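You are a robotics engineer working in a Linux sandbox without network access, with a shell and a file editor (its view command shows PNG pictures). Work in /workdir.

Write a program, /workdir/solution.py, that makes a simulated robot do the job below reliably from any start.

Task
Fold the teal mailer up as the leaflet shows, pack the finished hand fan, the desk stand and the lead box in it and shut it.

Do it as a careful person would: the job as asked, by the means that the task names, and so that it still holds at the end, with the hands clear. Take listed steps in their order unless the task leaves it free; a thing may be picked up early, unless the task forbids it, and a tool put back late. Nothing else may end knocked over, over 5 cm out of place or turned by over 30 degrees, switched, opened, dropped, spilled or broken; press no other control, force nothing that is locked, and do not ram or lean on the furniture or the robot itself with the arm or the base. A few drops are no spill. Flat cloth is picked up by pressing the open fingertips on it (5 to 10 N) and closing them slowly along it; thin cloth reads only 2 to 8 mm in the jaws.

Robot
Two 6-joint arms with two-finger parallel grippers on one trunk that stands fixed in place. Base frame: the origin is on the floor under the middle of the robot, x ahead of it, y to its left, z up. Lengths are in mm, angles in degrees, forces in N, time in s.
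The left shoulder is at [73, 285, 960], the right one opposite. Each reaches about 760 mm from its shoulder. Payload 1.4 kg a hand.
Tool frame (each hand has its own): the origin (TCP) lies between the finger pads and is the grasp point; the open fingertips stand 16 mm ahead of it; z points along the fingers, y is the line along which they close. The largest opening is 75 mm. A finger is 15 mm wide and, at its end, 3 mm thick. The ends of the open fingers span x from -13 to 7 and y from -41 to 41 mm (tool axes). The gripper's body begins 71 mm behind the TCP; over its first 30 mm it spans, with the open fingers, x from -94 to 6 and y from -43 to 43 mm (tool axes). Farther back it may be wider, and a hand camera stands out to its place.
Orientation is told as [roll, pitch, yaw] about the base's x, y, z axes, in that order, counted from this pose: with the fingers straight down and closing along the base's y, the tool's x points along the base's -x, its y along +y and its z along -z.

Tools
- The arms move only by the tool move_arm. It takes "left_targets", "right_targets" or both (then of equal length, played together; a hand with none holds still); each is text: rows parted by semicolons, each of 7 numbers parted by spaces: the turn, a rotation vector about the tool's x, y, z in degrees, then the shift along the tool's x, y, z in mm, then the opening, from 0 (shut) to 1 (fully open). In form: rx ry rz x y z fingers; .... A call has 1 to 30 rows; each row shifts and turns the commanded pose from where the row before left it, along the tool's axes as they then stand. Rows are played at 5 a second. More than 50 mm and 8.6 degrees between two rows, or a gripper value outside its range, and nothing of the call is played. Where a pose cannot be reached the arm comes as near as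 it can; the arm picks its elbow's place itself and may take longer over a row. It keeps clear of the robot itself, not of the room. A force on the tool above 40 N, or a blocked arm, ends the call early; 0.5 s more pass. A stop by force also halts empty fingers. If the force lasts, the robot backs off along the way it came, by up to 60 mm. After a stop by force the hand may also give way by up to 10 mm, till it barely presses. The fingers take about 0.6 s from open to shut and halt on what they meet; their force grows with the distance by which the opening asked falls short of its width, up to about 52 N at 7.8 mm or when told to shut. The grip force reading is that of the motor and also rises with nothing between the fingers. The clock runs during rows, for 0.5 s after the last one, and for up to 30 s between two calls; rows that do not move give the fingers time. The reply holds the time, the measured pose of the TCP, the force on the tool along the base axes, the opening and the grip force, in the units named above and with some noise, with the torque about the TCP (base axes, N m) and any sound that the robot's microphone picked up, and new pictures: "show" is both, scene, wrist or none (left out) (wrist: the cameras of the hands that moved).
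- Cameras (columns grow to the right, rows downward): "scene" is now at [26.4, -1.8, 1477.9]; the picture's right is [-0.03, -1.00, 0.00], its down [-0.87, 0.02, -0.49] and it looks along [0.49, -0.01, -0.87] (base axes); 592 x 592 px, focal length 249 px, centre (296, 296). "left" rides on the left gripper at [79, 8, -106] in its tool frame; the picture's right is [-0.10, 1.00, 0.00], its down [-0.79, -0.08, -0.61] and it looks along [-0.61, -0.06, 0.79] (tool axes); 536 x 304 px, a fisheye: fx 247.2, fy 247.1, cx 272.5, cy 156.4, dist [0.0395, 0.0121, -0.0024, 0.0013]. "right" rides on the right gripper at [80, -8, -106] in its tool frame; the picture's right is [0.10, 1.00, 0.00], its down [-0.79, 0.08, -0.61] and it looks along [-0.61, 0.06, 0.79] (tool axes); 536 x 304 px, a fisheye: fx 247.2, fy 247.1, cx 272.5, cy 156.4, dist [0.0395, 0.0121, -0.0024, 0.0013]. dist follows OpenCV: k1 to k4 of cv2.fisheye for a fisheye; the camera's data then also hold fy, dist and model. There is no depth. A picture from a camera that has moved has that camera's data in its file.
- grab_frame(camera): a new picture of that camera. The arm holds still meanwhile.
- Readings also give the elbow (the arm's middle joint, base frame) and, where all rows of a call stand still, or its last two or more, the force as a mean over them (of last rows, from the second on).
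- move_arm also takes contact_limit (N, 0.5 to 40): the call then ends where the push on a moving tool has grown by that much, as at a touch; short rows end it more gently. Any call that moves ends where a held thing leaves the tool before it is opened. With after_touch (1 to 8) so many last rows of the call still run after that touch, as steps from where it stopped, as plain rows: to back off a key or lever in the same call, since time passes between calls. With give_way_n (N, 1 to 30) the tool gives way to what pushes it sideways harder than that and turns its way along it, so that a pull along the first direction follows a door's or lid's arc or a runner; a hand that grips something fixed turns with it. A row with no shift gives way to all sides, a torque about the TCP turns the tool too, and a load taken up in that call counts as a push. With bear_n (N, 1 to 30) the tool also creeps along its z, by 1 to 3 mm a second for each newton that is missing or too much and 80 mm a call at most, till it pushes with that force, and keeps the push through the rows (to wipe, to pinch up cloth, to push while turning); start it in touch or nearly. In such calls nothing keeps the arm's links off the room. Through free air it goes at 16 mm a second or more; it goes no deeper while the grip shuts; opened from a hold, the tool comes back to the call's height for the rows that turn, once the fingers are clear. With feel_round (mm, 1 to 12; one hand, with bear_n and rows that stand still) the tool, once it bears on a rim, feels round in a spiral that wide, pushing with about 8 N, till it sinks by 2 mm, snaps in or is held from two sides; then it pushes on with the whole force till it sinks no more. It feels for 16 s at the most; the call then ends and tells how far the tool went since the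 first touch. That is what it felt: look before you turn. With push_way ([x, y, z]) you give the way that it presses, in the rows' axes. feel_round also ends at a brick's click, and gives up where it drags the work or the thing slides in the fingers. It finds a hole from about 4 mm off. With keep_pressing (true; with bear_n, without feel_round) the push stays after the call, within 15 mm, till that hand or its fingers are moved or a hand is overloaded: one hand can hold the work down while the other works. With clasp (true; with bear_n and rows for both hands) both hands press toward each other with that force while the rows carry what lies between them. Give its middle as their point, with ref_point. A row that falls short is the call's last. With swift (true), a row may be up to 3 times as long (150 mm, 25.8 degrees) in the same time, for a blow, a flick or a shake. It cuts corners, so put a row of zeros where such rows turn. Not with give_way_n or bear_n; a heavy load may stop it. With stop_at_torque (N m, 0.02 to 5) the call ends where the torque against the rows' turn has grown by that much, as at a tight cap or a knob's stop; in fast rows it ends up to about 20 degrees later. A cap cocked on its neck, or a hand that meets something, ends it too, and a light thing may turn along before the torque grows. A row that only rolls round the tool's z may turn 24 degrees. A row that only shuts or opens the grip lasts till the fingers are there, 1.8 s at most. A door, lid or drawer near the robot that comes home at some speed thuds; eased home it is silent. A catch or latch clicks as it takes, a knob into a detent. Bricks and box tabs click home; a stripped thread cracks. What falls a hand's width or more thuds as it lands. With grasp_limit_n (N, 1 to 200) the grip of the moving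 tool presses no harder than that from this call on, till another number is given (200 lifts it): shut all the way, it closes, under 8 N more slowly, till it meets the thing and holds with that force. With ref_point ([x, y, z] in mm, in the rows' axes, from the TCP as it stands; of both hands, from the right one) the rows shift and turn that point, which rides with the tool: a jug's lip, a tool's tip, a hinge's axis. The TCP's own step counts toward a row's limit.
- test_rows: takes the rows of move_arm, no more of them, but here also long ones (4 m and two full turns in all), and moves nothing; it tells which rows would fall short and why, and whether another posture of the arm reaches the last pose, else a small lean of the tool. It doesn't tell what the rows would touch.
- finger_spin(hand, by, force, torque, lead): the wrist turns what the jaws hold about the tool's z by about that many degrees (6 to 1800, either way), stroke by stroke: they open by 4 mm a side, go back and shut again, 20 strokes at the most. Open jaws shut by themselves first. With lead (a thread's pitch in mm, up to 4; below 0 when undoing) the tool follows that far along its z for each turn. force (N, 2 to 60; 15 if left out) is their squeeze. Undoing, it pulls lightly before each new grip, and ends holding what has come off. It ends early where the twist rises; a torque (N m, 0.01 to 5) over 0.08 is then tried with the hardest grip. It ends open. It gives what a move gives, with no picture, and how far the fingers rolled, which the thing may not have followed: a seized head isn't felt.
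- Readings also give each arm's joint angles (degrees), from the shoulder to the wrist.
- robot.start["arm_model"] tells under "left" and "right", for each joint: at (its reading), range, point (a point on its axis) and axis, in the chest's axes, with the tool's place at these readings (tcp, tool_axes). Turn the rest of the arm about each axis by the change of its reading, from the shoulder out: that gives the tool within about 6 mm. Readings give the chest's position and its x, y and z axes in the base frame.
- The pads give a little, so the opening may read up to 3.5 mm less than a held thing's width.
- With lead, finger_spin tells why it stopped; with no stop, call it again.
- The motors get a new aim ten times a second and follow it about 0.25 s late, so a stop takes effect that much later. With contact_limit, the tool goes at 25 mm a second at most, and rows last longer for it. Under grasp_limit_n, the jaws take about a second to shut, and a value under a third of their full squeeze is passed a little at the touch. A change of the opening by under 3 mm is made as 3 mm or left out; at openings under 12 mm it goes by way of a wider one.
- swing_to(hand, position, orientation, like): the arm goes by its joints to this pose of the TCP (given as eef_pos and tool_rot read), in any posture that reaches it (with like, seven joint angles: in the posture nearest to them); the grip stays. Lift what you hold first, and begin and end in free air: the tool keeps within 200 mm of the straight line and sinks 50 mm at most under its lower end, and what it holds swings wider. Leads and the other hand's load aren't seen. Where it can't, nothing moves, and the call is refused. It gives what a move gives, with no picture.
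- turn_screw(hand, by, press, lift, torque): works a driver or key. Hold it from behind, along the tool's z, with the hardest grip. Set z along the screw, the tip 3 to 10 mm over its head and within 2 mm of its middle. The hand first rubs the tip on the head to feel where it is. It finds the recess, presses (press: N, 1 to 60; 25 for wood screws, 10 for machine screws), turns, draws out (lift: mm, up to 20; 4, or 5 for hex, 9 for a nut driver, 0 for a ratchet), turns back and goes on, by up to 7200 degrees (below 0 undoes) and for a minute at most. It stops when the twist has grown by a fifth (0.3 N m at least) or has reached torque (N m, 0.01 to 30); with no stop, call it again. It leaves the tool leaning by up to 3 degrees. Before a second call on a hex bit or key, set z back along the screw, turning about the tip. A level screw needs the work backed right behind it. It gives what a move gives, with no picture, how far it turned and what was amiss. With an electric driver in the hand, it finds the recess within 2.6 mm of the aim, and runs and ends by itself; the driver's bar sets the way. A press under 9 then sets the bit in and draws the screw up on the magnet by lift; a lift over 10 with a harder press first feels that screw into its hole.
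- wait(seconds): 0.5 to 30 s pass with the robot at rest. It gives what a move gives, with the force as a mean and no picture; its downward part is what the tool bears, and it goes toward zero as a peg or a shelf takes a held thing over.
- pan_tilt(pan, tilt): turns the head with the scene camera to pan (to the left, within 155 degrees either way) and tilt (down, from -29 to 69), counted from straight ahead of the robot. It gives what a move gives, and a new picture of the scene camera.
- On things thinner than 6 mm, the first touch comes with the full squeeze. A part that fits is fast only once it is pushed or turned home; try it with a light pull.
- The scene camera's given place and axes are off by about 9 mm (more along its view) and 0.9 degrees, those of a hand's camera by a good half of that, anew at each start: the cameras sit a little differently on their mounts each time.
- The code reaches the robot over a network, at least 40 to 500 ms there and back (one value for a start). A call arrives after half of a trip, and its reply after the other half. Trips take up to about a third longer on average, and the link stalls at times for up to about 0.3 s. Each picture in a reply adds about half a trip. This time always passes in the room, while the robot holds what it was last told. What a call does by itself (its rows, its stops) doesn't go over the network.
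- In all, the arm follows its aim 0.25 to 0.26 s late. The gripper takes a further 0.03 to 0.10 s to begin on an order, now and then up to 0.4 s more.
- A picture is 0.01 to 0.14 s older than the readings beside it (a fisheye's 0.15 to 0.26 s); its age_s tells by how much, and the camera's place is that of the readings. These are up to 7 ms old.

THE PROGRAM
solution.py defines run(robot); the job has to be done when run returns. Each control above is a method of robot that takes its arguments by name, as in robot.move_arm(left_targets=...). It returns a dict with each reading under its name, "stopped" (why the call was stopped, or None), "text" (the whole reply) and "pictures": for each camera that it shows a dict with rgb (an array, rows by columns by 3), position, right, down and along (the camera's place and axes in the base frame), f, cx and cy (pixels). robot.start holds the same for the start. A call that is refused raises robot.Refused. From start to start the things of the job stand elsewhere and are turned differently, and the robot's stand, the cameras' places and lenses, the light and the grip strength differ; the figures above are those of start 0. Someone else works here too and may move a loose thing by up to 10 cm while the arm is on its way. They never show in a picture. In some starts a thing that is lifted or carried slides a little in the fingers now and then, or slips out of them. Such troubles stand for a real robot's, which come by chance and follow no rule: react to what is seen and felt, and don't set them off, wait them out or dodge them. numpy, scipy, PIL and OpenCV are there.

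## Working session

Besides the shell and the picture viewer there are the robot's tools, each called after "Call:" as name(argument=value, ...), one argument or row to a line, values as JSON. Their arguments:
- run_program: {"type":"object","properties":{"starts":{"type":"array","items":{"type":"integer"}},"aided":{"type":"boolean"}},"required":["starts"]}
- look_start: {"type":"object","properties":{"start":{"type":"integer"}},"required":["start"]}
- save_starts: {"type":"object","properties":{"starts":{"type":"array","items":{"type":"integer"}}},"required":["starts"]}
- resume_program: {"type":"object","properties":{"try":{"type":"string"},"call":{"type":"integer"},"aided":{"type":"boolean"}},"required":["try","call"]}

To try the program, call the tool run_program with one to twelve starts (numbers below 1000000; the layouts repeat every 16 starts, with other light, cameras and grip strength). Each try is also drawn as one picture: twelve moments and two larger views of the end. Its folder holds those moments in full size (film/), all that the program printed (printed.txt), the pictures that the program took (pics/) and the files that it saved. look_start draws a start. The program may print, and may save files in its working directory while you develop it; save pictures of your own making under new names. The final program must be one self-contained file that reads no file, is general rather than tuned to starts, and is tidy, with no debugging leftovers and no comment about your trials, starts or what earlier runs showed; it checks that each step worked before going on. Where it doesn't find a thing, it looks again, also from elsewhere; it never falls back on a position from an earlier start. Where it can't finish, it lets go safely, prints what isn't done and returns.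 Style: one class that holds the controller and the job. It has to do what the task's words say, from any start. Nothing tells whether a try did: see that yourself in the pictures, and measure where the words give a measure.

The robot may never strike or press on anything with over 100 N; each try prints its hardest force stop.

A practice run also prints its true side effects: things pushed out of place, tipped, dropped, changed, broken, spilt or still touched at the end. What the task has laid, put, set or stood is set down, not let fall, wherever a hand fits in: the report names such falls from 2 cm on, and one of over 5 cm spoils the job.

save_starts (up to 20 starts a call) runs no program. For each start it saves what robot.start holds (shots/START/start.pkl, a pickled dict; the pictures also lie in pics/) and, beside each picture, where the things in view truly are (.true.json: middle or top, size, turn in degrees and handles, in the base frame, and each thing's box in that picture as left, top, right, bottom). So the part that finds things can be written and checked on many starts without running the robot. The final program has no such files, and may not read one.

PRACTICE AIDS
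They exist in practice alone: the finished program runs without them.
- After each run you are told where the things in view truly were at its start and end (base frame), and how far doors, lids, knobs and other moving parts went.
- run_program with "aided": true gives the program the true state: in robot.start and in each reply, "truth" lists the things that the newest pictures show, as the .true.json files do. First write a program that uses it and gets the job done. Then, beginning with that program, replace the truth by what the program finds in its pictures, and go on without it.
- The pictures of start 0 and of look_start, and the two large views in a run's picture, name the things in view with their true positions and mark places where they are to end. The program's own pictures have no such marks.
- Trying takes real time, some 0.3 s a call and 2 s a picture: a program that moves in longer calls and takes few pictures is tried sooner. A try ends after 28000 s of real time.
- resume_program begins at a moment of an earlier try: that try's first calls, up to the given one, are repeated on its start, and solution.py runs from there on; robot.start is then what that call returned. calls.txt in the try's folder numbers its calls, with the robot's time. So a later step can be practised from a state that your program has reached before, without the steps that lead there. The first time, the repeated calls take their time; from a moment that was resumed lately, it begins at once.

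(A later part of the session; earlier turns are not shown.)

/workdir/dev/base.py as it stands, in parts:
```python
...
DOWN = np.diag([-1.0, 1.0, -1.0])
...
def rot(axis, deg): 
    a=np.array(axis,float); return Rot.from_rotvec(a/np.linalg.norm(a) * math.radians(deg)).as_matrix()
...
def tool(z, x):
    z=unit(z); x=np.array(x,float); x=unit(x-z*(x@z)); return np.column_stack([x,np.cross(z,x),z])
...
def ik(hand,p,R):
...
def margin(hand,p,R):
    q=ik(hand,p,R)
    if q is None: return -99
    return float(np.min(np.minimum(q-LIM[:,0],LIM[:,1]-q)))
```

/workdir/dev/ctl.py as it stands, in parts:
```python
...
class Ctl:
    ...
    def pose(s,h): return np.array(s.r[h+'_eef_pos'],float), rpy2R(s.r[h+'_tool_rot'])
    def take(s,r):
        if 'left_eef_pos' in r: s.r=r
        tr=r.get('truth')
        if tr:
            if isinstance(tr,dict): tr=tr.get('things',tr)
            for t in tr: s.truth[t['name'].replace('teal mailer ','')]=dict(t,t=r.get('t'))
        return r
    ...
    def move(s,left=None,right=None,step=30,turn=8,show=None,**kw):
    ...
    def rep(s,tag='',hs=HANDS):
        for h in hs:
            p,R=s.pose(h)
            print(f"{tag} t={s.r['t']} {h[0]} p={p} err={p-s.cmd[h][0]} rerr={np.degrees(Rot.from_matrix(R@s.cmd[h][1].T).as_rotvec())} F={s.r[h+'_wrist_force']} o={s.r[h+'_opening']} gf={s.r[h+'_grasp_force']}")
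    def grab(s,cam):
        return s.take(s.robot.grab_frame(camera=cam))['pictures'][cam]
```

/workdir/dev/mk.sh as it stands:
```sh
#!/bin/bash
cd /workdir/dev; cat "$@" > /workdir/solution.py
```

View /workdir/view/a.png

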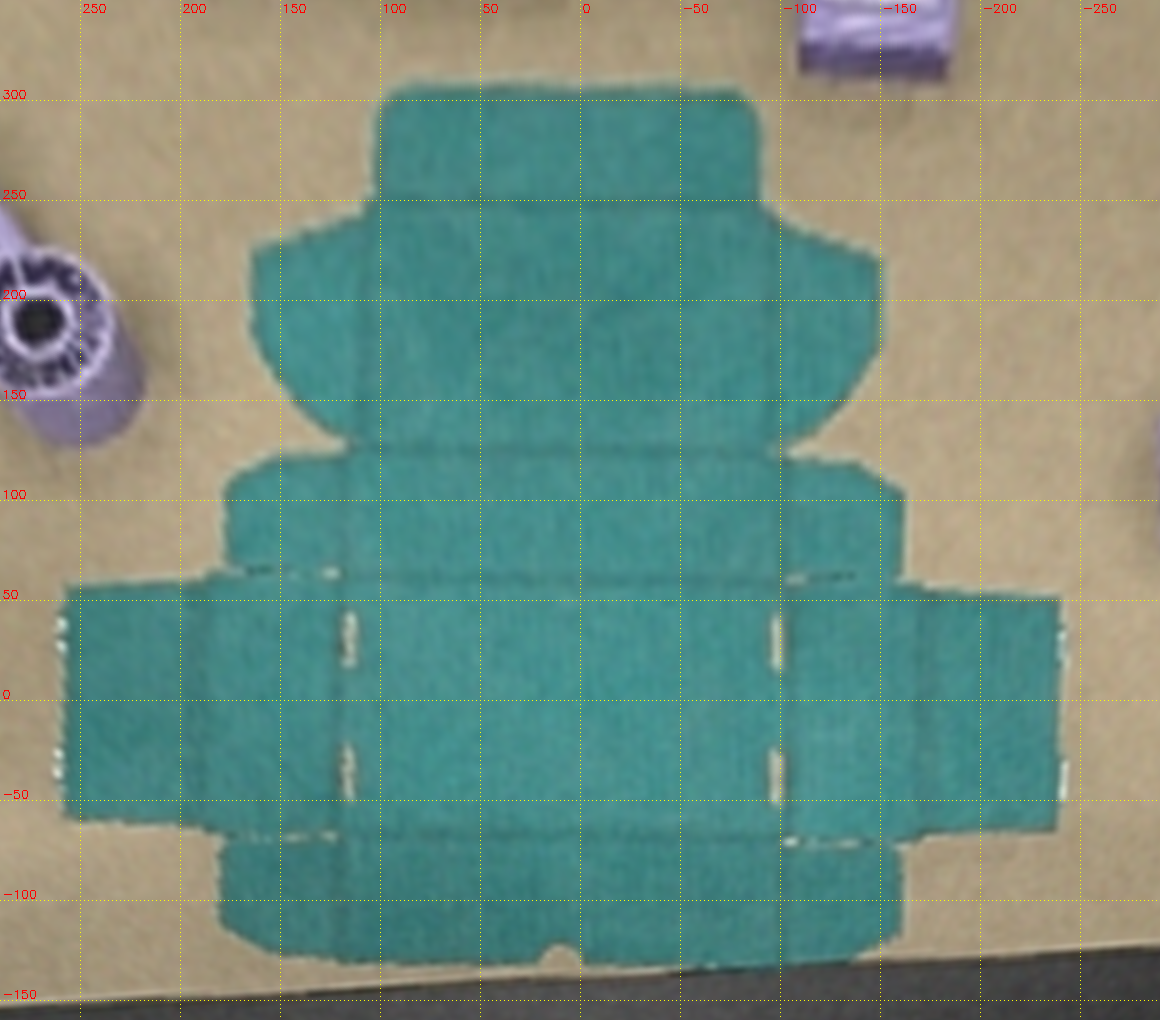

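View /workdir/view/b.png

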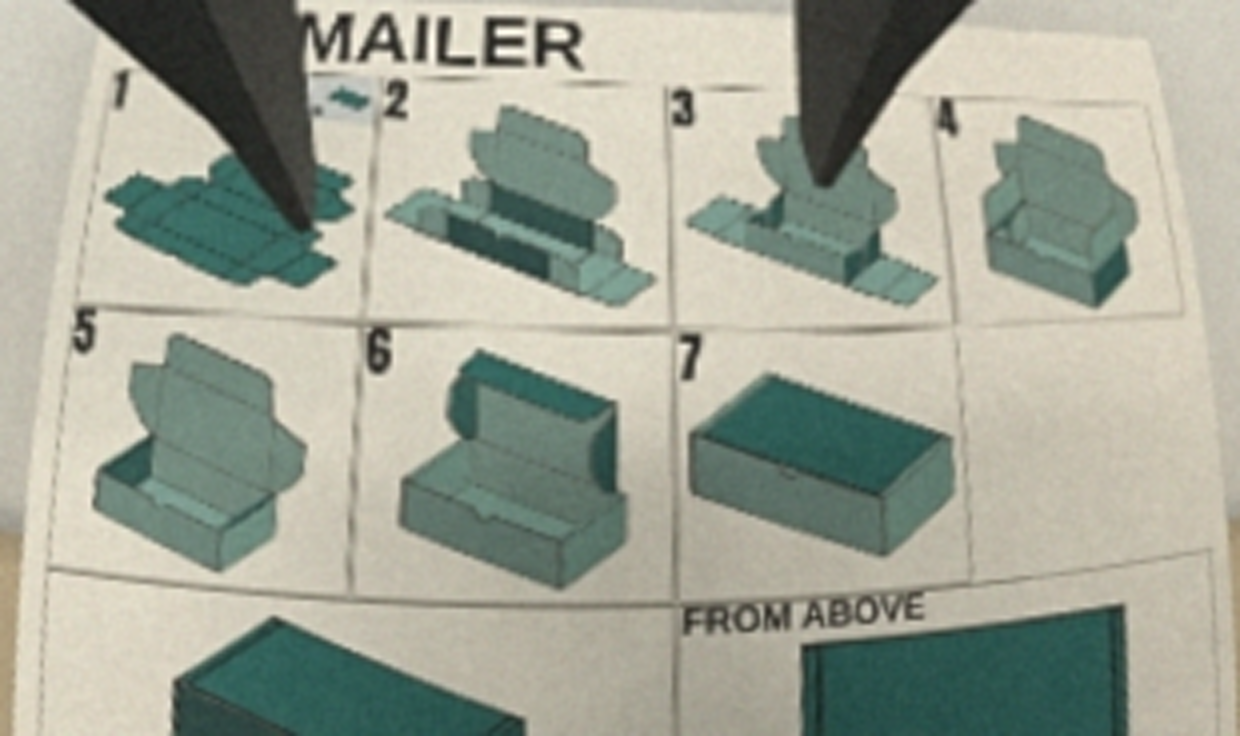

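```bash
cd /workdir && cat > dev/e2.py <<'E'
def run(robot):
    c=Ctl(robot)
    Rr=tool([0.35,0.70,-0.61],[-0.27,-0.55,-0.79])
    pr=np.array([330,-130,930.])
    print(ik('right',pr,Rr))
    c.move(left=[([330,300,950],DOWN,1)],right=[([300,-300,950],DOWN,1),(pr,Rr,1)][1:])
    for yaw,g in ((-26,1),(-26,0),(64,0),(64,1),(-116,1),(-116,0)):
        R=rot([0,0,1],yaw)@DOWN
        p=np.array([410,20,810.])+R[:,0]*30
        print(ik('left',p,R))
        c.move(left=[(p,R,g),(p,R,g),(p,R,g),(p,R,g)]); c.rep('b',['left'])
        c.grab('right')
        c.grab('left')
E
dev/mk.sh base.py ctl.py e2.py; python3 -c "
import sys; sys.path.insert(0,'dev')
from base import *
Rr=tool([0.35,0.70,-0.61],[-0.27,-0.55,-0.79])
print(ik('right',[330,-130,930],Rr))
for yaw in (-26,64,-116):
    R=rot([0,0,1],yaw)@DOWN
    print(ik('left',np.array([410,20,810.])+R[:,0]*30,R))
"
```

```text
[ 19.  -14.9 140.5  12.   56.5 -31.3]
[38.3 50.1 72.  57.9 90.  12.3]
[ 36.9  46.2  79.   54.8  90.  100.9]
[ 40.4  47.6  76.5  55.9  90.  -75.6]
```

Call:
run_program(
  starts=[4],
  aided=true,
)

```text
start 4: the program ran to its end; ended at 23 s after 19 calls; force stops 0; side effects: none; picture: runs/003_start4/film.png
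truly, at the start (base frame, mm): teal mailer middle [324.0, 43.0, 741.0], turned -94.0 degrees; finished hand fan middle [546.0, 307.0, 762.0], turned 34.0 degrees; teal mailer inside top [328.0, 43.0, 743.0], turned -94.0 degrees; desk stand middle [421.0, -282.0, 753.0], turned 1.0 degrees; lead box middle [651.0, -131.0, 751.0], turned -96.0 degrees; teal mailer right wall top middle [312.0, -138.0, 741.0], turned to 0.0 degrees (shut 90.0, open 0.0); teal mailer right outer wall middle [315.0, -102.0, 741.0], turned to 0.0 degrees (shut 90.0, open 0.0); teal mailer right inner wall middle [310.0, -173.0, 741.0], turned to 0.0 degrees (shut 90.0, open 0.0); teal mailer right front ear middle [220.0, -89.0, 741.0], turned to -0.0 degrees (shut 90.0, open 0.0); teal mailer right back ear middle [410.0, -101.0, 741.0], turned to 0.0 degrees (shut 90.0, open 0.0); teal mailer left outer wall middle [333.0, 189.0, 741.0], turned to 0.0 degrees (shut 90.0, open 0.0); teal mailer left front ear middle [238.0, 188.0, 741.0], turned to -0.0 degrees (shut 90.0, open 0.0); teal mailer front wall middle [228.0, 50.0, 741.0], turned to 0.0 degrees (shut 90.0, open 0.0); teal mailer left wall top middle [335.0, 225.0, 741.0], turned to 0.0 degrees (shut 90.0, open 0.0); teal mailer left back ear middle [428.0, 176.0, 741.0], turned to 0.0 degrees (shut 90.0, open 0.0); teal mailer back wall middle [420.0, 37.0, 741.0], turned to -0.0 degrees (shut 90.0, open 0.0)
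truly, at the end (base frame, mm): teal mailer middle [324.0, 43.0, 741.0], turned -94.0 degrees; finished hand fan middle [546.0, 307.0, 762.0], turned 34.0 degrees; teal mailer inside top [328.0, 43.0, 743.0], turned -94.0 degrees; desk stand middle [421.0, -282.0, 753.0], turned 1.0 degrees; lead box middle [651.0, -131.0, 751.0], turned -96.0 degrees; teal mailer back wall middle [420.0, 37.0, 741.0], turned to -0.0 degrees (shut 90.0, open 0.0); teal mailer lid middle [515.0, 31.0, 741.0], turned to -0.0 degrees (shut 90.0, open 0.0); teal mailer left back ear middle [428.0, 176.0, 741.0], turned to 0.0 degrees (shut 90.0, open 0.0); teal mailer right back ear middle [410.0, -101.0, 741.0], turned to 0.0 degrees (shut 90.0, open 0.0); teal mailer left lid wing middle [524.0, 157.0, 741.0], turned to 0.0 degrees (shut 90.0, open 0.0); teal mailer left outer wall middle [333.0, 189.0, 741.0], turned to 0.0 degrees (shut 90.0, open 0.0); teal mailer right lid wing middle [508.0, -95.0, 741.0], turned to 0.0 degrees (shut 90.0, open 0.0); teal mailer right wall top middle [312.0, -138.0, 741.0], turned to 0.0 degrees (shut 90.0, open 0.0); teal mailer right outer wall middle [315.0, -102.0, 741.0], turned to 0.0 degrees (shut 90.0, open 0.0); teal mailer right inner wall middle [310.0, -173.0, 741.0], turned to 0.0 degrees (shut 90.0, open 0.0); teal mailer front wall middle [228.0, 50.0, 741.0], turned to 0.0 degrees (shut 90.0, open 0.0)
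truly, parts that move: teal mailer right wall top turns from 90 (shut) to 0 (open) degrees: 0 at the start, 0 to 0 on the way, 0 at the end; teal mailer right outer wall turns from 90 (shut) to 0 (open) degrees: 0 at the start, 0 to 0 on the way, 0 at the end; teal mailer right inner wall turns from 90 (shut) to 0 (open) degrees: 0 at the start, 0 to 0 on the way, 0 at the end; teal mailer right front ear turns from 90 (shut) to 0 (open) degrees: -0 at the start, -0 to -0 on the way, -0 at the end; teal mailer right back ear turns from 90 (shut) to 0 (open) degrees: 0 at the start, 0 to 0 on the way, 0 at the end; teal mailer left outer wall turns from 90 (shut) to 0 (open) degrees: 0 at the start, 0 to 0 on the way, 0 at the end; teal mailer left front ear turns from 90 (shut) to 0 (open) degrees: -0 at the start, -0 to -0 on the way, -0 at the end; teal mailer front wall turns from 90 (shut) to 0 (open) degrees: 0 at the start, 0 to 0 on the way, 0 at the end
[ 19.  -14.9 140.5  12.   56.5 -31.3]
[38.3 50.1 72.  57.9 90.  12.3]
b t=6.0 l p=[382.8  35.7 814.1] err=[-0.2  2.5  4.1] rerr=[-0.4 -0.3 -0.4] F=[-3.4, 3.0, 0.7] o=75.1 gf=0.1
[38.3 50.1 72.  57.9 90.  12.3]
b t=8.3 l p=[382.8  35.5 814.1] err=[-0.2  2.3  4.1] rerr=[-0.4 -0.4 -0.4] F=[-1.3, 1.2, 1.3] o=0.0 gf=35.1
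[ 36.9  46.2  79.   54.8  90.  100.9]
b t=12.3 l p=[394.7  -5.  801.1] err=[-2.1  2.  -8.9] rerr=[ 0.7  1.3 -0.5] F=[3.6, -1.9, -1.5] o=0.0 gf=35.0
[ 36.9  46.2  79.   54.8  90.  100.9]
b t=14.5 l p=[395.1  -5.4 801. ] err=[-1.7  1.6 -9. ] rerr=[ 0.5  1.1 -0.4] F=[1.0, -1.1, -0.4] o=75.1 gf=0.1
[ 40.4  47.6  76.5  55.9  90.  -75.6]
b t=20.7 l p=[421.5  49.4 802.2] err=[-1.7  2.4 -7.8] rerr=[0.8 1.3 0.8] F=[2.0, -1.6, -0.7] o=75.1 gf=0.0
[ 40.4  47.6  76.5  55.9  90.  -75.6]
b t=22.9 l p=[421.4  49.5 801.9] err=[-1.8  2.5 -8.1] rerr=[0.8 1.2 0.5] F=[3.1, -1.9, -1.2] o=0.0 gf=34.8
```

```bash
cd /workdir && ls runs/003_start4/pics/*.png | xargs -n1 basename | tr '\n' ' '; python3 -c "
import cv2,numpy as np,glob
d='runs/003_start4/pics/'
fs=sorted(glob.glob(d+'*_right.png'))[1:]
ims=[cv2.rotate(cv2.imread(f),cv2.ROTATE_180) for f in fs]
ims=[cv2.resize((255*(im[40:304,130:400]/255.)**0.6).astype(np.uint8),None,fx=1.7,fy=1.7,interpolation=cv2.INTER_CUBIC) for im in ims]
cv2.imwrite('view/a.png',np.vstack([np.hstack(ims[:3]),np.hstack(ims[3:])]))
"
```

```text
000_left.png 000_right.png 000_scene.png 004_right.png 005_left.png 007_right.png 008_left.png 011_right.png 012_left.png 014_right.png 015_left.png 018_right.png 019_left.png 021_right.png 022_left.png 
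```

View /workdir/view/a.png

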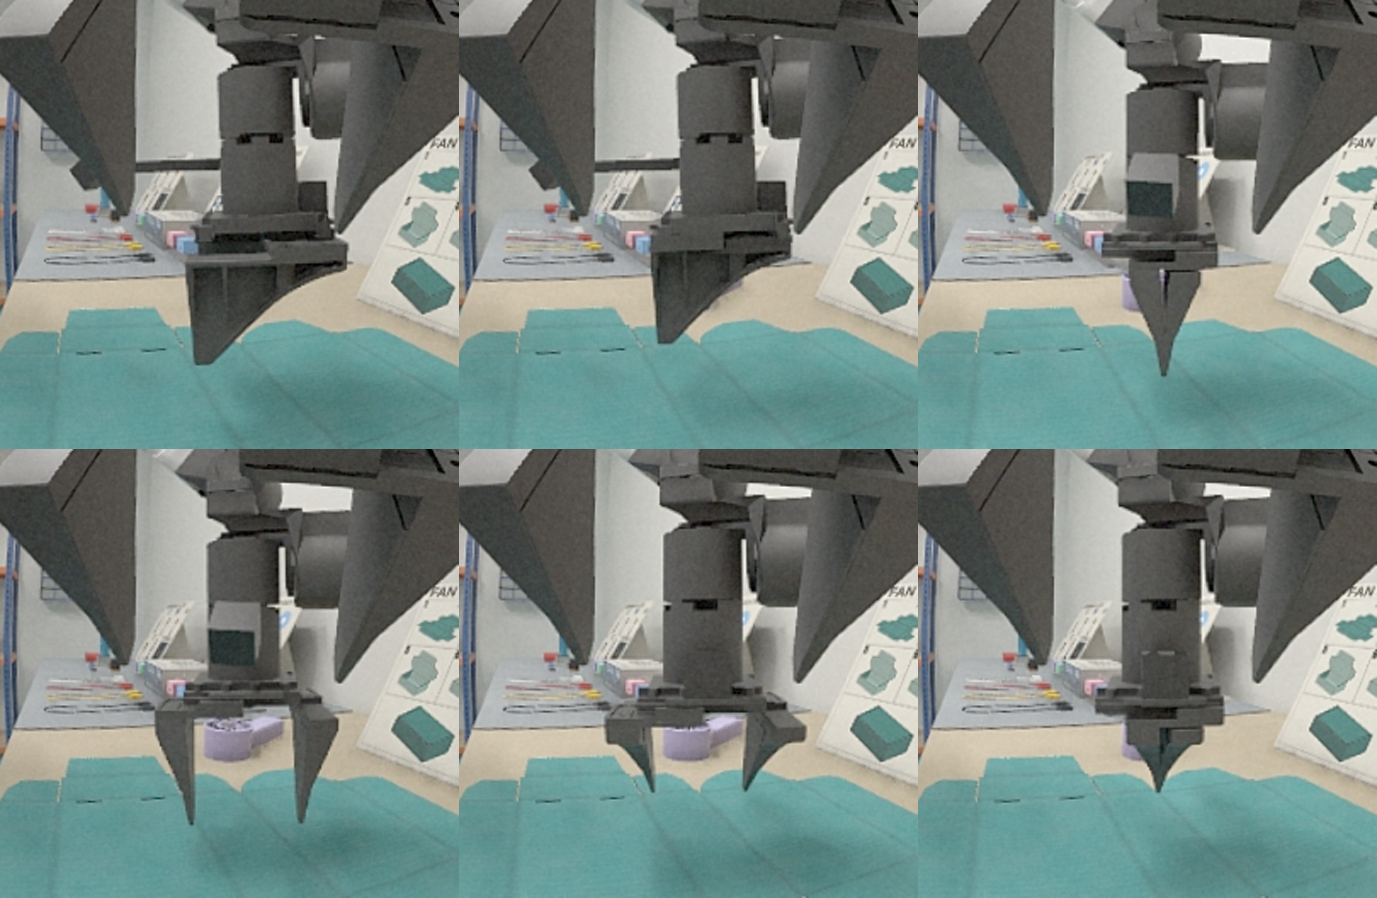

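```bash
cd /workdir && cat >> dev/ctl.py <<'E'
    def box(s):
        t=s.truth['teal mailer']; s.O=np.array([*t['centre'][:2],740.]); s.B=rot([0,0,1],t['yaw']+90); return s.O,s.B
    def W(s,p): return s.O+s.B@np.array(p,float)
    def L(s,p): return s.B.T@(np.array(p,float)-s.O)
    def at(s,tip,R,g,off=(0,0,16)):
        "pose (box frame) that puts the tool point off at tip"
        R=s.B@R; return (s.W(tip)-R@np.array(off,float),R,g)
    def tip(s,h,off=(0,0,16)):
        p,R=s.pose(h); return s.L(p+R@np.array(off,float))
    def ang(s,tag=''):
        t=s.r['t']; m=s.truth['teal mailer']
        short=lambda n:''.join(w[0] for w in n.split())
        print(tag,'t',t,'box',m['centre'],m['yaw'],m['tilt'],' '.join(f"{short(n)}={v['now']:.0f}" for n,v in sorted(s.truth.items()) if 'now' in v and v['t']==t))
E
cat > dev/e3.py <<'E'
def run(robot):
    c=Ctl(robot); c.box()
    Rr=rot([0,0,1],45)@DOWN
    lean=35
    Rl=rot([1,0,0],-lean)@DOWN   # fingers point down and toward -Y
    low=(0,40.5,16)
    print(Rl[:,2], margin('left',*c.at([0,270,0],Rl,1,low)[:2]))
    c.move(left=[c.at([0,275,60],Rl,1,low)],right=[c.at([0,-30,60],Rr,0)])
    for z in (20,10,5,0,-5,-10,-15):
        c.move(left=[c.at([0,275,max(z,-10)],Rl,1,low)]*2,right=[c.at([0,-30,z],Rr,0)]*2,step=10)
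        print(z,'R',c.tip('right'),c.r['right_wrist_force'],'L',c.tip('left',low),c.r['left_wrist_force'])
    c.move(left=[c.at([0,275,-4],Rl,1,low)],show='both')
    for y in (260,250,240,230):
        c.move(left=[c.at([0,y,-4],Rl,1,low)],step=4,show='both')
        print(y,'L',c.tip('left',low),c.r['left_wrist_force']); c.ang()
    for y,z in ((232,10),(230,20),(225,30),(215,45)):
        c.move(left=[c.at([0,y,z],Rl,1,low)],step=4,show='both')
        print(y,z,'L',c.tip('left',low),c.r['left_wrist_force']); c.ang()
E
dev/mk.sh base.py ctl.py e3.py
```

```text
(no output)
```

Call:
run_program(
  starts=[4],
  aided=true,
)

```text
start 4: the program ran to its end; ended at 23 s after 17 calls; force stops 0; side effects: fan box is still touched; picture: runs/004_start4/film.png
truly, at the start (base frame, mm): teal mailer middle [324.0, 43.0, 741.0], turned -94.0 degrees; finished hand fan middle [546.0, 307.0, 762.0], turned 34.0 degrees; teal mailer inside top [328.0, 43.0, 743.0], turned -94.0 degrees; desk stand middle [421.0, -282.0, 753.0], turned 1.0 degrees; lead box middle [651.0, -131.0, 751.0], turned -96.0 degrees; teal mailer right wall top middle [312.0, -138.0, 741.0], turned to 0.0 degrees (shut 90.0, open 0.0); teal mailer right outer wall middle [315.0, -102.0, 741.0], turned to 0.0 degrees (shut 90.0, open 0.0); teal mailer right inner wall middle [310.0, -173.0, 741.0], turned to 0.0 degrees (shut 90.0, open 0.0); teal mailer right front ear middle [220.0, -89.0, 741.0], turned to -0.0 degrees (shut 90.0, open 0.0); teal mailer right back ear middle [410.0, -101.0, 741.0], turned to 0.0 degrees (shut 90.0, open 0.0); teal mailer left outer wall middle [333.0, 189.0, 741.0], turned to 0.0 degrees (shut 90.0, open 0.0); teal mailer left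 front ear middle [238.0, 188.0, 741.0], turned to -0.0 degrees (shut 90.0, open 0.0); teal mailer front wall middle [228.0, 50.0, 741.0], turned to 0.0 degrees (shut 90.0, open 0.0); teal mailer left wall top middle [335.0, 225.0, 741.0], turned to 0.0 degrees (shut 90.0, open 0.0); teal mailer left back ear middle [428.0, 176.0, 741.0], turned to 0.0 degrees (shut 90.0, open 0.0); teal mailer back wall middle [420.0, 37.0, 741.0], turned to -0.0 degrees (shut 90.0, open 0.0)
truly, at the end (base frame, mm): teal mailer middle [324.0, 42.0, 741.0], turned -93.0 degrees; finished hand fan middle [546.0, 307.0, 762.0], turned 34.0 degrees; teal mailer inside top [328.0, 41.0, 743.0], turned -93.0 degrees; lead box middle [651.0, -131.0, 751.0], turned -96.0 degrees; teal mailer left inner wall middle [337.0, 258.0, 742.0], turned to -0.0 degrees (shut 90.0, open 0.0); teal mailer left wall top middle [335.0, 223.0, 741.0], turned to 0.0 degrees (shut 90.0, open 0.0); teal mailer left outer wall middle [332.0, 187.0, 741.0], turned to 0.0 degrees (shut 90.0, open 0.0); teal mailer back wall middle [420.0, 36.0, 741.0], turned to 0.0 degrees (shut 90.0, open 0.0); teal mailer front wall middle [228.0, 47.0, 742.0], turned to 0.0 degrees (shut 90.0, open 0.0); teal mailer right outer wall middle [315.0, -104.0, 741.0], turned to 0.0 degrees (shut 90.0, open 0.0); teal mailer left back ear middle [427.0, 174.0, 742.0], turned to 0.0 degrees (shut 90.0, open 0.0); teal mailer left front ear middle [237.0, 186.0, 742.0], turned to 0.0 degrees (shut 90.0, open 0.0); teal mailer right back ear middle [410.0, -103.0, 742.0], turned to 0.0 degrees (shut 90.0, open 0.0); teal mailer right front ear middle [220.0, -91.0, 742.0], turned to 0.0 degrees (shut 90.0, open 0.0); teal mailer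 right wall top middle [313.0, -140.0, 742.0], turned to -0.0 degrees (shut 90.0, open 0.0); teal mailer right inner wall middle [311.0, -175.0, 742.0], turned to -0.0 degrees (shut 90.0, open 0.0)
truly, parts that move: teal mailer right wall top turns from 90 (shut) to 0 (open) degrees: 0 at the start, 0 to 0 on the way, -0 at the end; teal mailer right outer wall turns from 90 (shut) to 0 (open) degrees: 0 at the start, 0 to 0 on the way, 0 at the end; teal mailer right inner wall turns from 90 (shut) to 0 (open) degrees: 0 at the start, 0 to 0 on the way, -0 at the end; teal mailer right front ear turns from 90 (shut) to 0 (open) degrees: -0 at the start, -0 to -0 on the way, 0 at the end; teal mailer right back ear turns from 90 (shut) to 0 (open) degrees: 0 at the start, 0 to 0 on the way, 0 at the end; teal mailer left outer wall turns from 90 (shut) to 0 (open) degrees: 0 at the start, 0 to 0 on the way, 0 at the end; teal mailer left front ear turns from 90 (shut) to 0 (open) degrees: -0 at the start, -0 to -0 on the way, 0 at the end; teal mailer front wall turns from 90 (shut) to 0 (open) degrees: 0 at the start, 0 to 0 on the way, 0 at the end
[ 0.  -0.6 -0.8] 46.228434177242946
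20 R [  2.4 -24.4  31.4] [0.6, 0.1, 1.4] L [  4.5 278.8  25.7] [-0.3, 0.5, 1.7]
10 R [  2.1 -24.   21.5] [0.2, -0.4, 1.3] L [  3.9 278.8  15.4] [0.7, -0.6, 0.9]
5 R [  2.5 -24.3  16.8] [0.0, -0.3, 1.5] L [  4.4 279.1  10.1] [0.0, -0.7, 0.8]
0 R [  2.2 -24.5  10.4] [0.0, -0.1, 0.7] L [  4.5 278.9   5.2] [0.8, 0.3, 1.2]
-5 R [  2.5 -23.9   5.8] [1.0, 0.0, 1.3] L [  4.2 278.9   0.4] [1.2, 1.3, 2.4]
-10 R [  3.1 -23.8   3.7] [0.8, 0.6, 3.8] L [  4.7 279.2   0. ] [-0.2, 2.8, 5.6]
-15 R [  3.  -23.6   3.5] [0.0, 0.8, 5.3] L [  4.8 279.2   0. ] [0.9, 1.2, 5.7]
260 L [  5.  278.1   0. ] [1.9, 7.2, 6.8]
 t 12.5 box [324.0, 43.0, 741.0] -94.0 0 bw=0 fw=0 lbe=0 lfe=0 liw=-0 low=0 lwt=-0 rbe=0 rfe=0 row=0 rwt=-0
250 L [  6.1 275.2  -0.1] [1.7, 8.2, 8.3]
 t 13.8 box [324.0, 43.0, 741.0] -94.0 0 bw=0 fw=0 lbe=0 lfe=0 liw=-0 low=0 lwt=-0 rbe=0 rfe=0 row=0 rwt=-0
240 L [  8.1 265.8  -0.4] [1.7, 7.7, 8.5]
 t 15.2 box [324.0, 43.0, 741.0] -94.0 0 bw=0 fw=0 lbe=0 lfe=0 liw=-0 low=0 lwt=-0 rbe=0 rfe=0 row=0 rwt=-0
230 L [  9.9 247.2  -0.5] [0.8, 4.6, 6.3]
 t 16.6 box [324.0, 43.0, 741.0] -94.0 0 bw=0 fw=0 lbe=0 lfe=0 liw=-0 low=0 lwt=-0 rbe=0 rfe=0 row=0 rwt=-0
232 10 L [  8.1 245.8  -0.1] [1.3, 3.7, -1.5]
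 t 18.1 box [324.0, 42.0, 741.0] -94.0 0 bw=0 fw=0 lbe=0 lfe=0 liw=-0 low=0 lwt=0 rbe=0 rfe=0 row=0 rwt=-0
230 20 L [  2.3 235.5  13.7] [2.7, 0.4, -1.3]
 t 19.5 box [324.0, 42.0, 741.0] -93.0 0 bw=0 fw=0 lbe=0 lfe=0 liw=-0 low=0 lwt=0 rbe=0 rfe=0 row=0 rwt=-0
225 30 L [  2.2 231.1  23.5] [2.2, 1.0, -0.4]
 t 20.9 box [324.0, 42.0, 741.0] -93.0 0 bw=0 fw=0 lbe=0 lfe=0 liw=-0 low=0 lwt=0 rbe=0 rfe=0 row=0 rwt=-0
215 45 L [  2.4 220.8  38.9] [2.2, 0.9, -0.5]
 t 22.6 box [324.0, 42.0, 741.0] -93.0 0 bw=0 fw=0 lbe=0 lfe=0 liw=-0 low=0 lwt=0 rbe=0 rfe=0 row=0 rwt=-0
```

```bash
cd /workdir && cat > dev/sheet.py <<'E'
import cv2,numpy as np,glob,sys,os
# sheet.py run cam first last [x0 y0 x1 y1 scale] 
run=sorted(glob.glob(f'/workdir/runs/{int(sys.argv[1]):03d}_*'))[0]; cam=sys.argv[2]
sel=sys.argv[3]
fs=sorted(glob.glob(f'{run}/pics/*_{cam}.png'),key=lambda f:int(os.path.basename(f).split('_')[0]))
num=lambda f:int(os.path.basename(f).split('_')[0])
if ':' in sel:
    a,b,*st=map(int,sel.split(':')); fs=[f for f in fs if a<=num(f)<=b][::st[0] if st else 1]
else:
    fs=[f for f in fs if num(f) in map(int,sel.split(','))]
crop=list(map(float,sys.argv[4:9])) if len(sys.argv)>4 else None
ims=[]
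for f in fs:
    im=cv2.imread(f)
    if 'scene' not in f: im=cv2.rotate(im,cv2.ROTATE_180)
    if crop:
        x0,y0,x1,y1=map(int,crop[:4]); im=cv2.resize(im[y0:y1,x0:x1],None,fx=crop[4],fy=crop[4],interpolation=cv2.INTER_CUBIC)
    im=(255*(im/255.)**0.8).astype(np.uint8)
    cv2.putText(im,os.path.basename(f)[:-4],(3,14),0,0.5,(0,255,255),1); ims.append(im)
n=max(1,min(len(ims),1400//ims[0].shape[1]))
while len(ims)%n: ims.append(ims[0]*0)
out=np.vstack([np.hstack(ims[i:i+n]) for i in range(0,len(ims),n)])
cv2.imwrite('/workdir/view/'+os.environ.get('O','a')+'.png',out); print(len(fs),out.shape)
E
python3 dev/sheet.py 4 left 11:14 100 80 436 304 2
```

```text
4 (896, 1344, 3)
```

View /workdir/view/a.png

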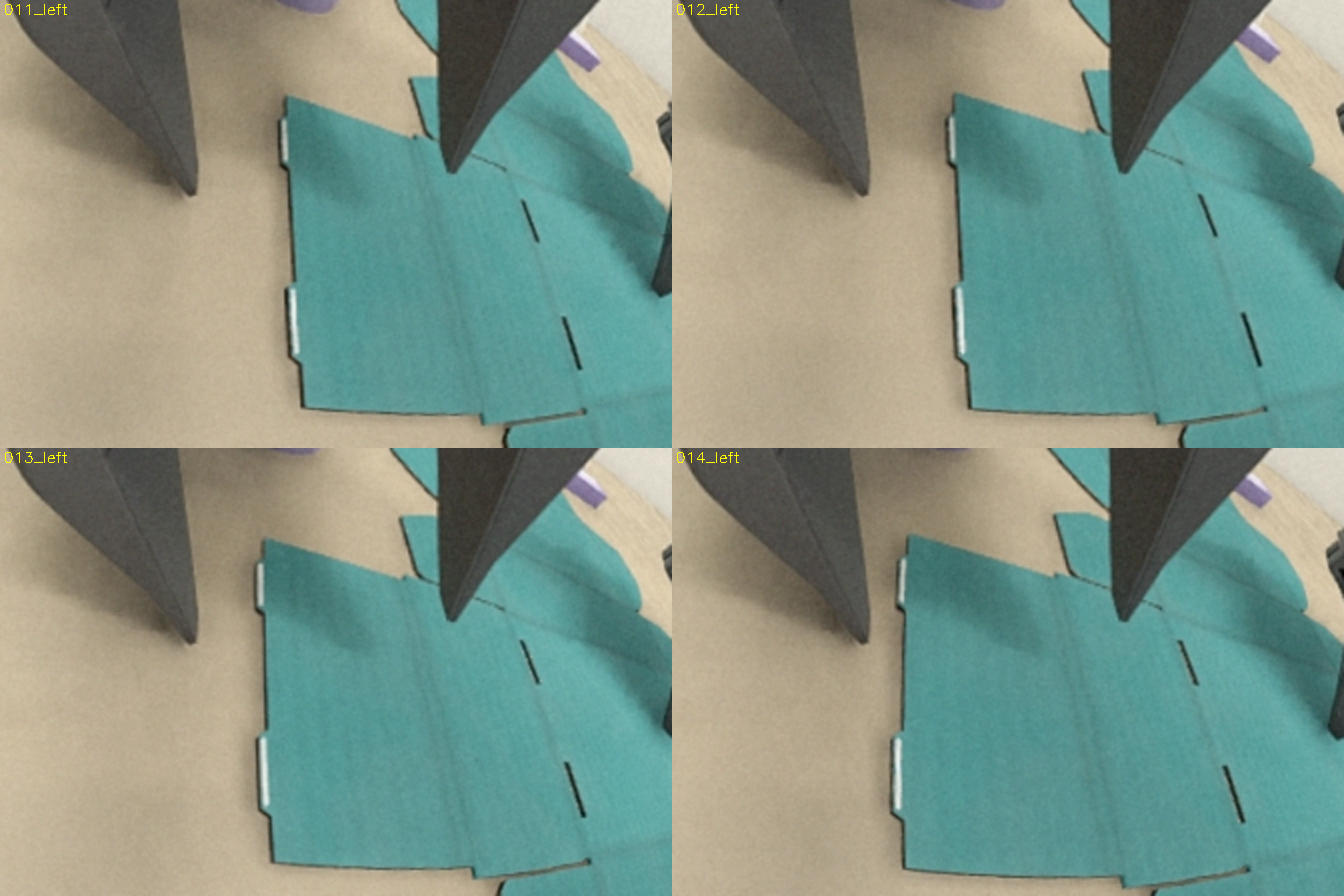

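```bash
cd /workdir && cat >> dev/ctl.py <<'E'
_log=open('log.txt','w')
def print(*a):
    _log.write(' '.join(map(str,a))+'\n'); _log.flush()
E
cat > dev/e3.py <<'E'
def run(robot):
    c=Ctl(robot); c.box()
    Rr=rot([0,0,1],45)@DOWN
    lean=40
    Rl=rot([1,0,0],-lean)@DOWN   # fingers point down and toward -Y
    low=(0,40.5,16)
    c.move(left=[c.at([0,265,60],Rl,1,low)],right=[c.at([0,-30,60],Rr,0)])
    c.move(left=[c.at([0,265,-8],Rl,1,low)],right=[c.at([0,-10,-35],Rr,0)],step=10)
    print('R',c.tip('right'),c.r['right_wrist_force'],'L',c.tip('left',low),c.r['left_wrist_force'])
    for y in (230,215,205,195):
        c.move(left=[c.at([0,y,-2],Rl,1,low)],step=4,show='wrist')
        print(y,'L',c.tip('left',low),c.r['left_wrist_force']); c.ang()
    for y,z in ((195,10),(195,20),(195,30),(195,45),(180,60),(160,80)):
        c.move(left=[c.at([0,y,z],Rl,1,low)],step=4,show='both')
        print(y,z,'L',c.tip('left',low),c.r['left_wrist_force']); c.ang()
E
dev/mk.sh base.py ctl.py e3.py
```

```text
(no output)
```

Call:
run_program(
  starts=[4],
  aided=true,
)

```text
start 4: the program ran to its end; ended at 21 s after 12 calls; force stops 0; side effects: fan box is still touched; picture: runs/005_start4/film.png
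truly, at the start (base frame, mm): teal mailer middle [324.0, 43.0, 741.0], turned -94.0 degrees; finished hand fan middle [546.0, 307.0, 762.0], turned 34.0 degrees; teal mailer inside top [328.0, 43.0, 743.0], turned -94.0 degrees; desk stand middle [421.0, -282.0, 753.0], turned 1.0 degrees; lead box middle [651.0, -131.0, 751.0], turned -96.0 degrees; teal mailer right wall top middle [312.0, -138.0, 741.0], turned to 0.0 degrees (shut 90.0, open 0.0); teal mailer right outer wall middle [315.0, -102.0, 741.0], turned to 0.0 degrees (shut 90.0, open 0.0); teal mailer right inner wall middle [310.0, -173.0, 741.0], turned to 0.0 degrees (shut 90.0, open 0.0); teal mailer right front ear middle [220.0, -89.0, 741.0], turned to -0.0 degrees (shut 90.0, open 0.0); teal mailer right back ear middle [410.0, -101.0, 741.0], turned to 0.0 degrees (shut 90.0, open 0.0); teal mailer left outer wall middle [333.0, 189.0, 741.0], turned to 0.0 degrees (shut 90.0, open 0.0); teal mailer left front ear middle [238.0, 188.0, 741.0], turned to -0.0 degrees (shut 90.0, open 0.0); teal mailer front wall middle [228.0, 50.0, 741.0], turned to 0.0 degrees (shut 90.0, open 0.0); teal mailer left wall top middle [335.0, 225.0, 741.0], turned to 0.0 degrees (shut 90.0, open 0.0); teal mailer left back ear middle [428.0, 176.0, 741.0], turned to 0.0 degrees (shut 90.0, open 0.0); teal mailer back wall middle [420.0, 37.0, 741.0], turned to -0.0 degrees (shut 90.0, open 0.0)
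truly, at the end (base frame, mm): teal mailer middle [325.0, 32.0, 741.0], turned -94.0 degrees; finished hand fan middle [546.0, 307.0, 762.0], turned 34.0 degrees; teal mailer inside top [329.0, 32.0, 743.0], turned -94.0 degrees; desk stand middle [421.0, -282.0, 753.0], turned 1.0 degrees; lead box middle [651.0, -131.0, 751.0], turned -96.0 degrees; teal mailer back wall middle [421.0, 26.0, 741.0], turned to 0.0 degrees (shut 90.0, open 0.0); teal mailer front wall middle [229.0, 39.0, 742.0], turned to 0.1 degrees (shut 90.0, open 0.0); teal mailer left outer wall middle [334.0, 178.0, 742.0], turned to 0.2 degrees (shut 90.0, open 0.0); teal mailer left wall top middle [337.0, 214.0, 742.0], turned to 0.2 degrees (shut 90.0, open 0.0); teal mailer left inner wall middle [339.0, 249.0, 742.0], turned to 0.3 degrees (shut 90.0, open 0.0); teal mailer right outer wall middle [316.0, -113.0, 742.0], turned to 0.5 degrees (shut 90.0, open 0.0); teal mailer left front ear middle [239.0, 177.0, 742.0], turned to 0.0 degrees (shut 90.0, open 0.0); teal mailer left back ear middle [429.0, 165.0, 742.0], turned to 0.1 degrees (shut 90.0, open 0.0); teal mailer right back ear middle [411.0, -112.0, 742.0], turned to 0.0 degrees (shut 90.0, open 0.0); teal mailer right front ear middle [221.0, -100.0, 742.0], turned to 0.0 degrees (shut 90.0, open 0.0); teal mailer right wall top middle [313.0, -149.0, 742.0], turned to -0.0 degrees (shut 90.0, open 0.0)
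truly, parts that move: teal mailer right wall top turns from 90 (shut) to 0 (open) degrees: 0 at the start, 0 to 0 on the way, -0 at the end; teal mailer right outer wall turns from 90 (shut) to 0 (open) degrees: 0 at the start, 0 to 0.5 on the way, 0.5 at the end; teal mailer right inner wall turns from 90 (shut) to 0 (open) degrees: 0 at the start, 0 to 0 on the way, 0 at the end; teal mailer right front ear turns from 90 (shut) to 0 (open) degrees: -0 at the start, -0 to -0 on the way, 0 at the end; teal mailer right back ear turns from 90 (shut) to 0 (open) degrees: 0 at the start, 0 to 0 on the way, 0 at the end; teal mailer left outer wall turns from 90 (shut) to 0 (open) degrees: 0 at the start, 0 to 1.1 on the way, 0.2 at the end; teal mailer left front ear turns from 90 (shut) to 0 (open) degrees: -0 at the start, -0 to -0 on the way, 0 at the end; teal mailer front wall turns from 90 (shut) to 0 (open) degrees: 0 at the start, 0 to 0.1 on the way, 0.1 at the end
```

```bash
cd /workdir && cat runs/005*/log.txt; python3 dev/sheet.py 5 left 4:12 100 80 436 304 1.3
```

```text
R [ -2.7 -22.1   2.5] [-2.3, -5.0, 14.4] L [  2.3 269.3   0.6] [-0.7, 1.1, 4.1]
230 L [  7.2 246.8  -0.2] [1.5, 1.9, 1.1]
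 t 7.3 box [324.0, 44.0, 741.0] -94.0 0 bw=0 fw=0 lbe=0 lfe=0 liw=-0 low=0 lwt=-0 rbe=0 rfe=0 row=0 rwt=-0
215 L [  8.5 244.3  -0.6] [1.3, 8.9, 7.5]
 t 8.8 box [324.0, 42.0, 741.0] -94.0 0 bw=0 fw=0 lbe=0 lfe=0 liw=0 low=0 lwt=0 rbe=0 rfe=0 row=0 rwt=-0
205 L [  9.2 241.9  -0.8] [0.5, 12.3, 8.9]
 t 10.1 box [324.0, 40.0, 741.0] -94.0 0 bw=0 fw=0 lbe=0 lfe=0 liw=0 low=0 lwt=-0 rbe=0 rfe=0 row=0 rwt=-0
195 L [  9.5 239.6  -0.9] [1.3, 14.1, 10.1]
 t 11.4 box [325.0, 37.0, 741.0] -94.0 0 bw=0 fw=0 lbe=0 lfe=0 liw=-0 low=0 lwt=-0 rbe=0 rfe=0 row=0 rwt=-0
195 10 L [  9.  236.6  -0.5] [2.4, 11.2, 2.1]
 t 12.7 box [325.0, 34.0, 741.0] -94.0 0 bw=0 fw=0 lbe=0 lfe=0 liw=0 low=0 lwt=0 rbe=0 rfe=0 row=0 rwt=-0
195 20 L [  9.1 234.8   3.9] [2.1, 8.7, -0.8]
 t 14.0 box [325.0, 32.0, 741.0] -94.0 0 bw=0 fw=0 lbe=0 lfe=0 liw=1 low=1 lwt=1 rbe=0 rfe=0 row=0 rwt=-0
195 30 L [  9.3 233.5  13.9] [1.0, 7.7, -1.0]
 t 15.4 box [325.0, 32.0, 741.0] -94.0 0 bw=0 fw=0 lbe=0 lfe=0 liw=5 low=1 lwt=5 rbe=0 rfe=0 row=0 rwt=-0
195 45 L [ -3.7 198.6  36.4] [1.0, 0.6, -1.7]
 t 16.9 box [325.0, 32.0, 741.0] -94.0 0 bw=0 fw=0 lbe=0 lfe=0 liw=0 low=0 lwt=0 rbe=0 rfe=0 row=0 rwt=-0
180 60 L [ -1.8 185.7  53.3] [0.7, 1.4, -0.7]
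 t 18.9 box [325.0, 32.0, 741.0] -94.0 0 bw=0 fw=0 lbe=0 lfe=0 liw=0 low=0 lwt=0 rbe=0 rfe=0 row=0 rwt=-0
160 80 L [ -1.8 166.2  71.6] [0.6, 0.8, -0.4]
 t 21.3 box [325.0, 32.0, 741.0] -94.0 0 bw=0 fw=0 lbe=0 lfe=0 liw=0 low=0 lwt=0 rbe=0 rfe=0 row=0 rwt=-0
8 (873, 1311, 3)
```

View /workdir/view/a.png

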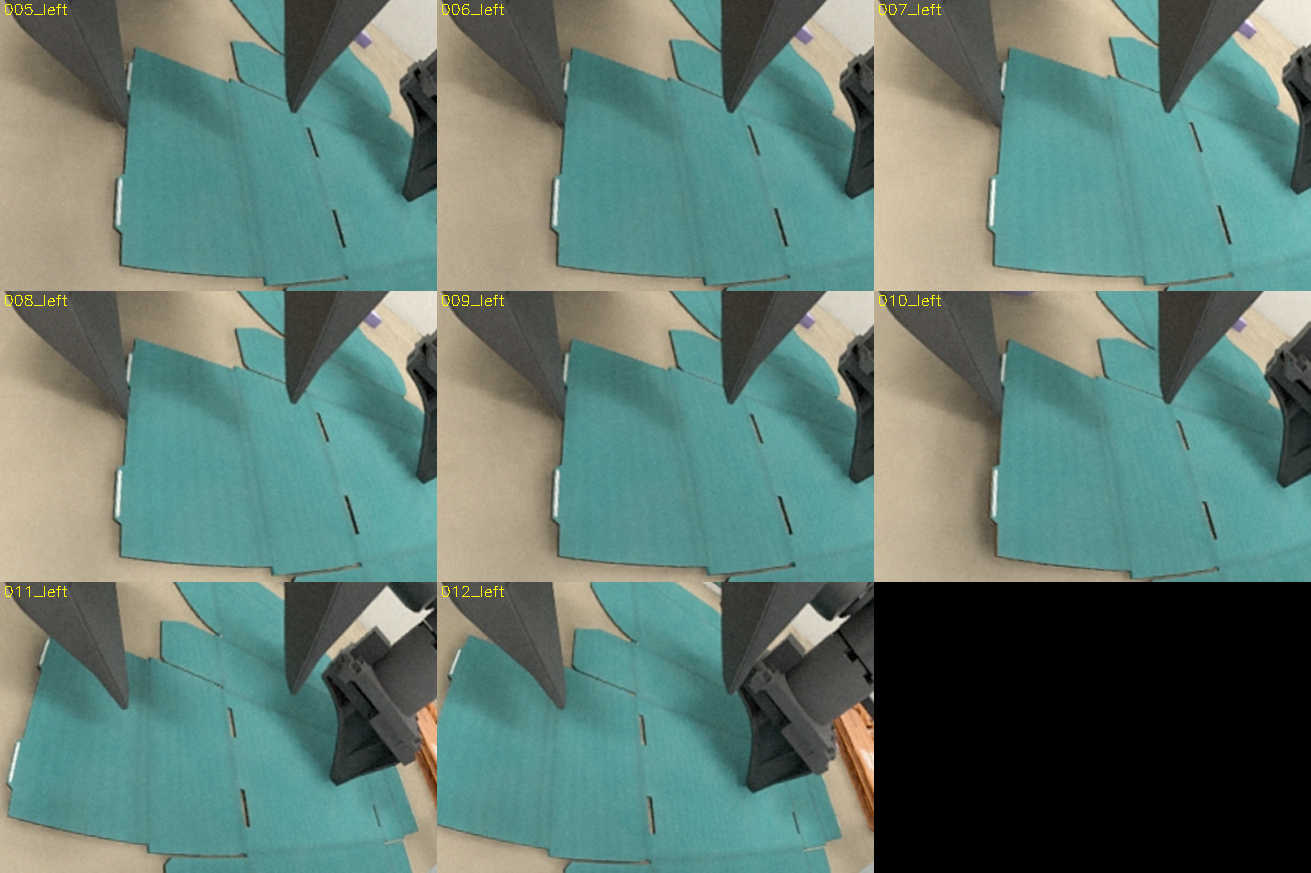

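```bash
cd /workdir && cat > dev/e4.py <<'E'
def run(robot):
    c=Ctl(robot); c.box()
    Rr=rot([0,0,1],60)@rot([0,1,0],0)@DOWN
    Rr=rot([1,0,0],25)@rot([0,0,1],90)@DOWN
    c.move(left=[c.at([-60,200,150],DOWN,1)],right=[c.at([10,0,60],Rr,0)])
    c.move(right=[c.at([10,0,-25],Rr,0)],step=10)
    c.move(right=[c.at([-60,0,-25],Rr,0)],step=5,show='scene'); c.ang('dragged'); print(c.tip('right'),c.r['right_wrist_force'])
    c.box()
    c.move(right=[c.at([0,0,40],Rr,0)],step=10)
    c.move(right=[c.at([35,-40,40],Rr,0),c.at([35,-40,-35],Rr,0)],step=10)
    low=(0,-40.5,16)
    def Rl(lean): return rot([0,1,0],-lean)@rot([0,0,1],-90)@DOWN
    print(Rl(45)[:,1],Rl(45)[:,2])
    mid=(0,0,16)
    def arc(a,r=45,lean=45,Y=50):
        a=math.radians(a); return c.at([-64-r*math.cos(a),Y,r*math.sin(a)],Rl(lean),0,mid)
    for a in (0,45,90,120,150): print(a,ik('left',*arc(a)[:2]))
    c.move(left=[c.at([-150,50,60],Rl(45),0)])
    c.move(left=[c.at([-150,50,-25],Rl(45),0),c.at([-110,50,-25],Rl(45),0)],step=10,show='both'); c.ang('under')
    prev=0
    for top in (20,40,60,80,100,120,140,160):
        c.move(left=[arc(a,lean=45) for a in np.arange(prev,top+1,10)],step=8,show='both'); c.ang(f'at {top}'); print('   ',c.tip('left'),c.r['left_wrist_force'])
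        back=max(-15,top-85)
        c.move(left=[arc(a,lean=45) for a in np.arange(top,back-1,-10)],step=10,show='both'); c.ang(f'   back {back}')
        prev=back
    c.take(robot.wait(seconds=10)); c.grab('scene'); c.ang('10s')
    c.take(robot.wait(seconds=30)); c.grab('scene'); c.ang('40s')
E
dev/mk.sh base.py ctl.py e4.py
```

```text
(no output)
```

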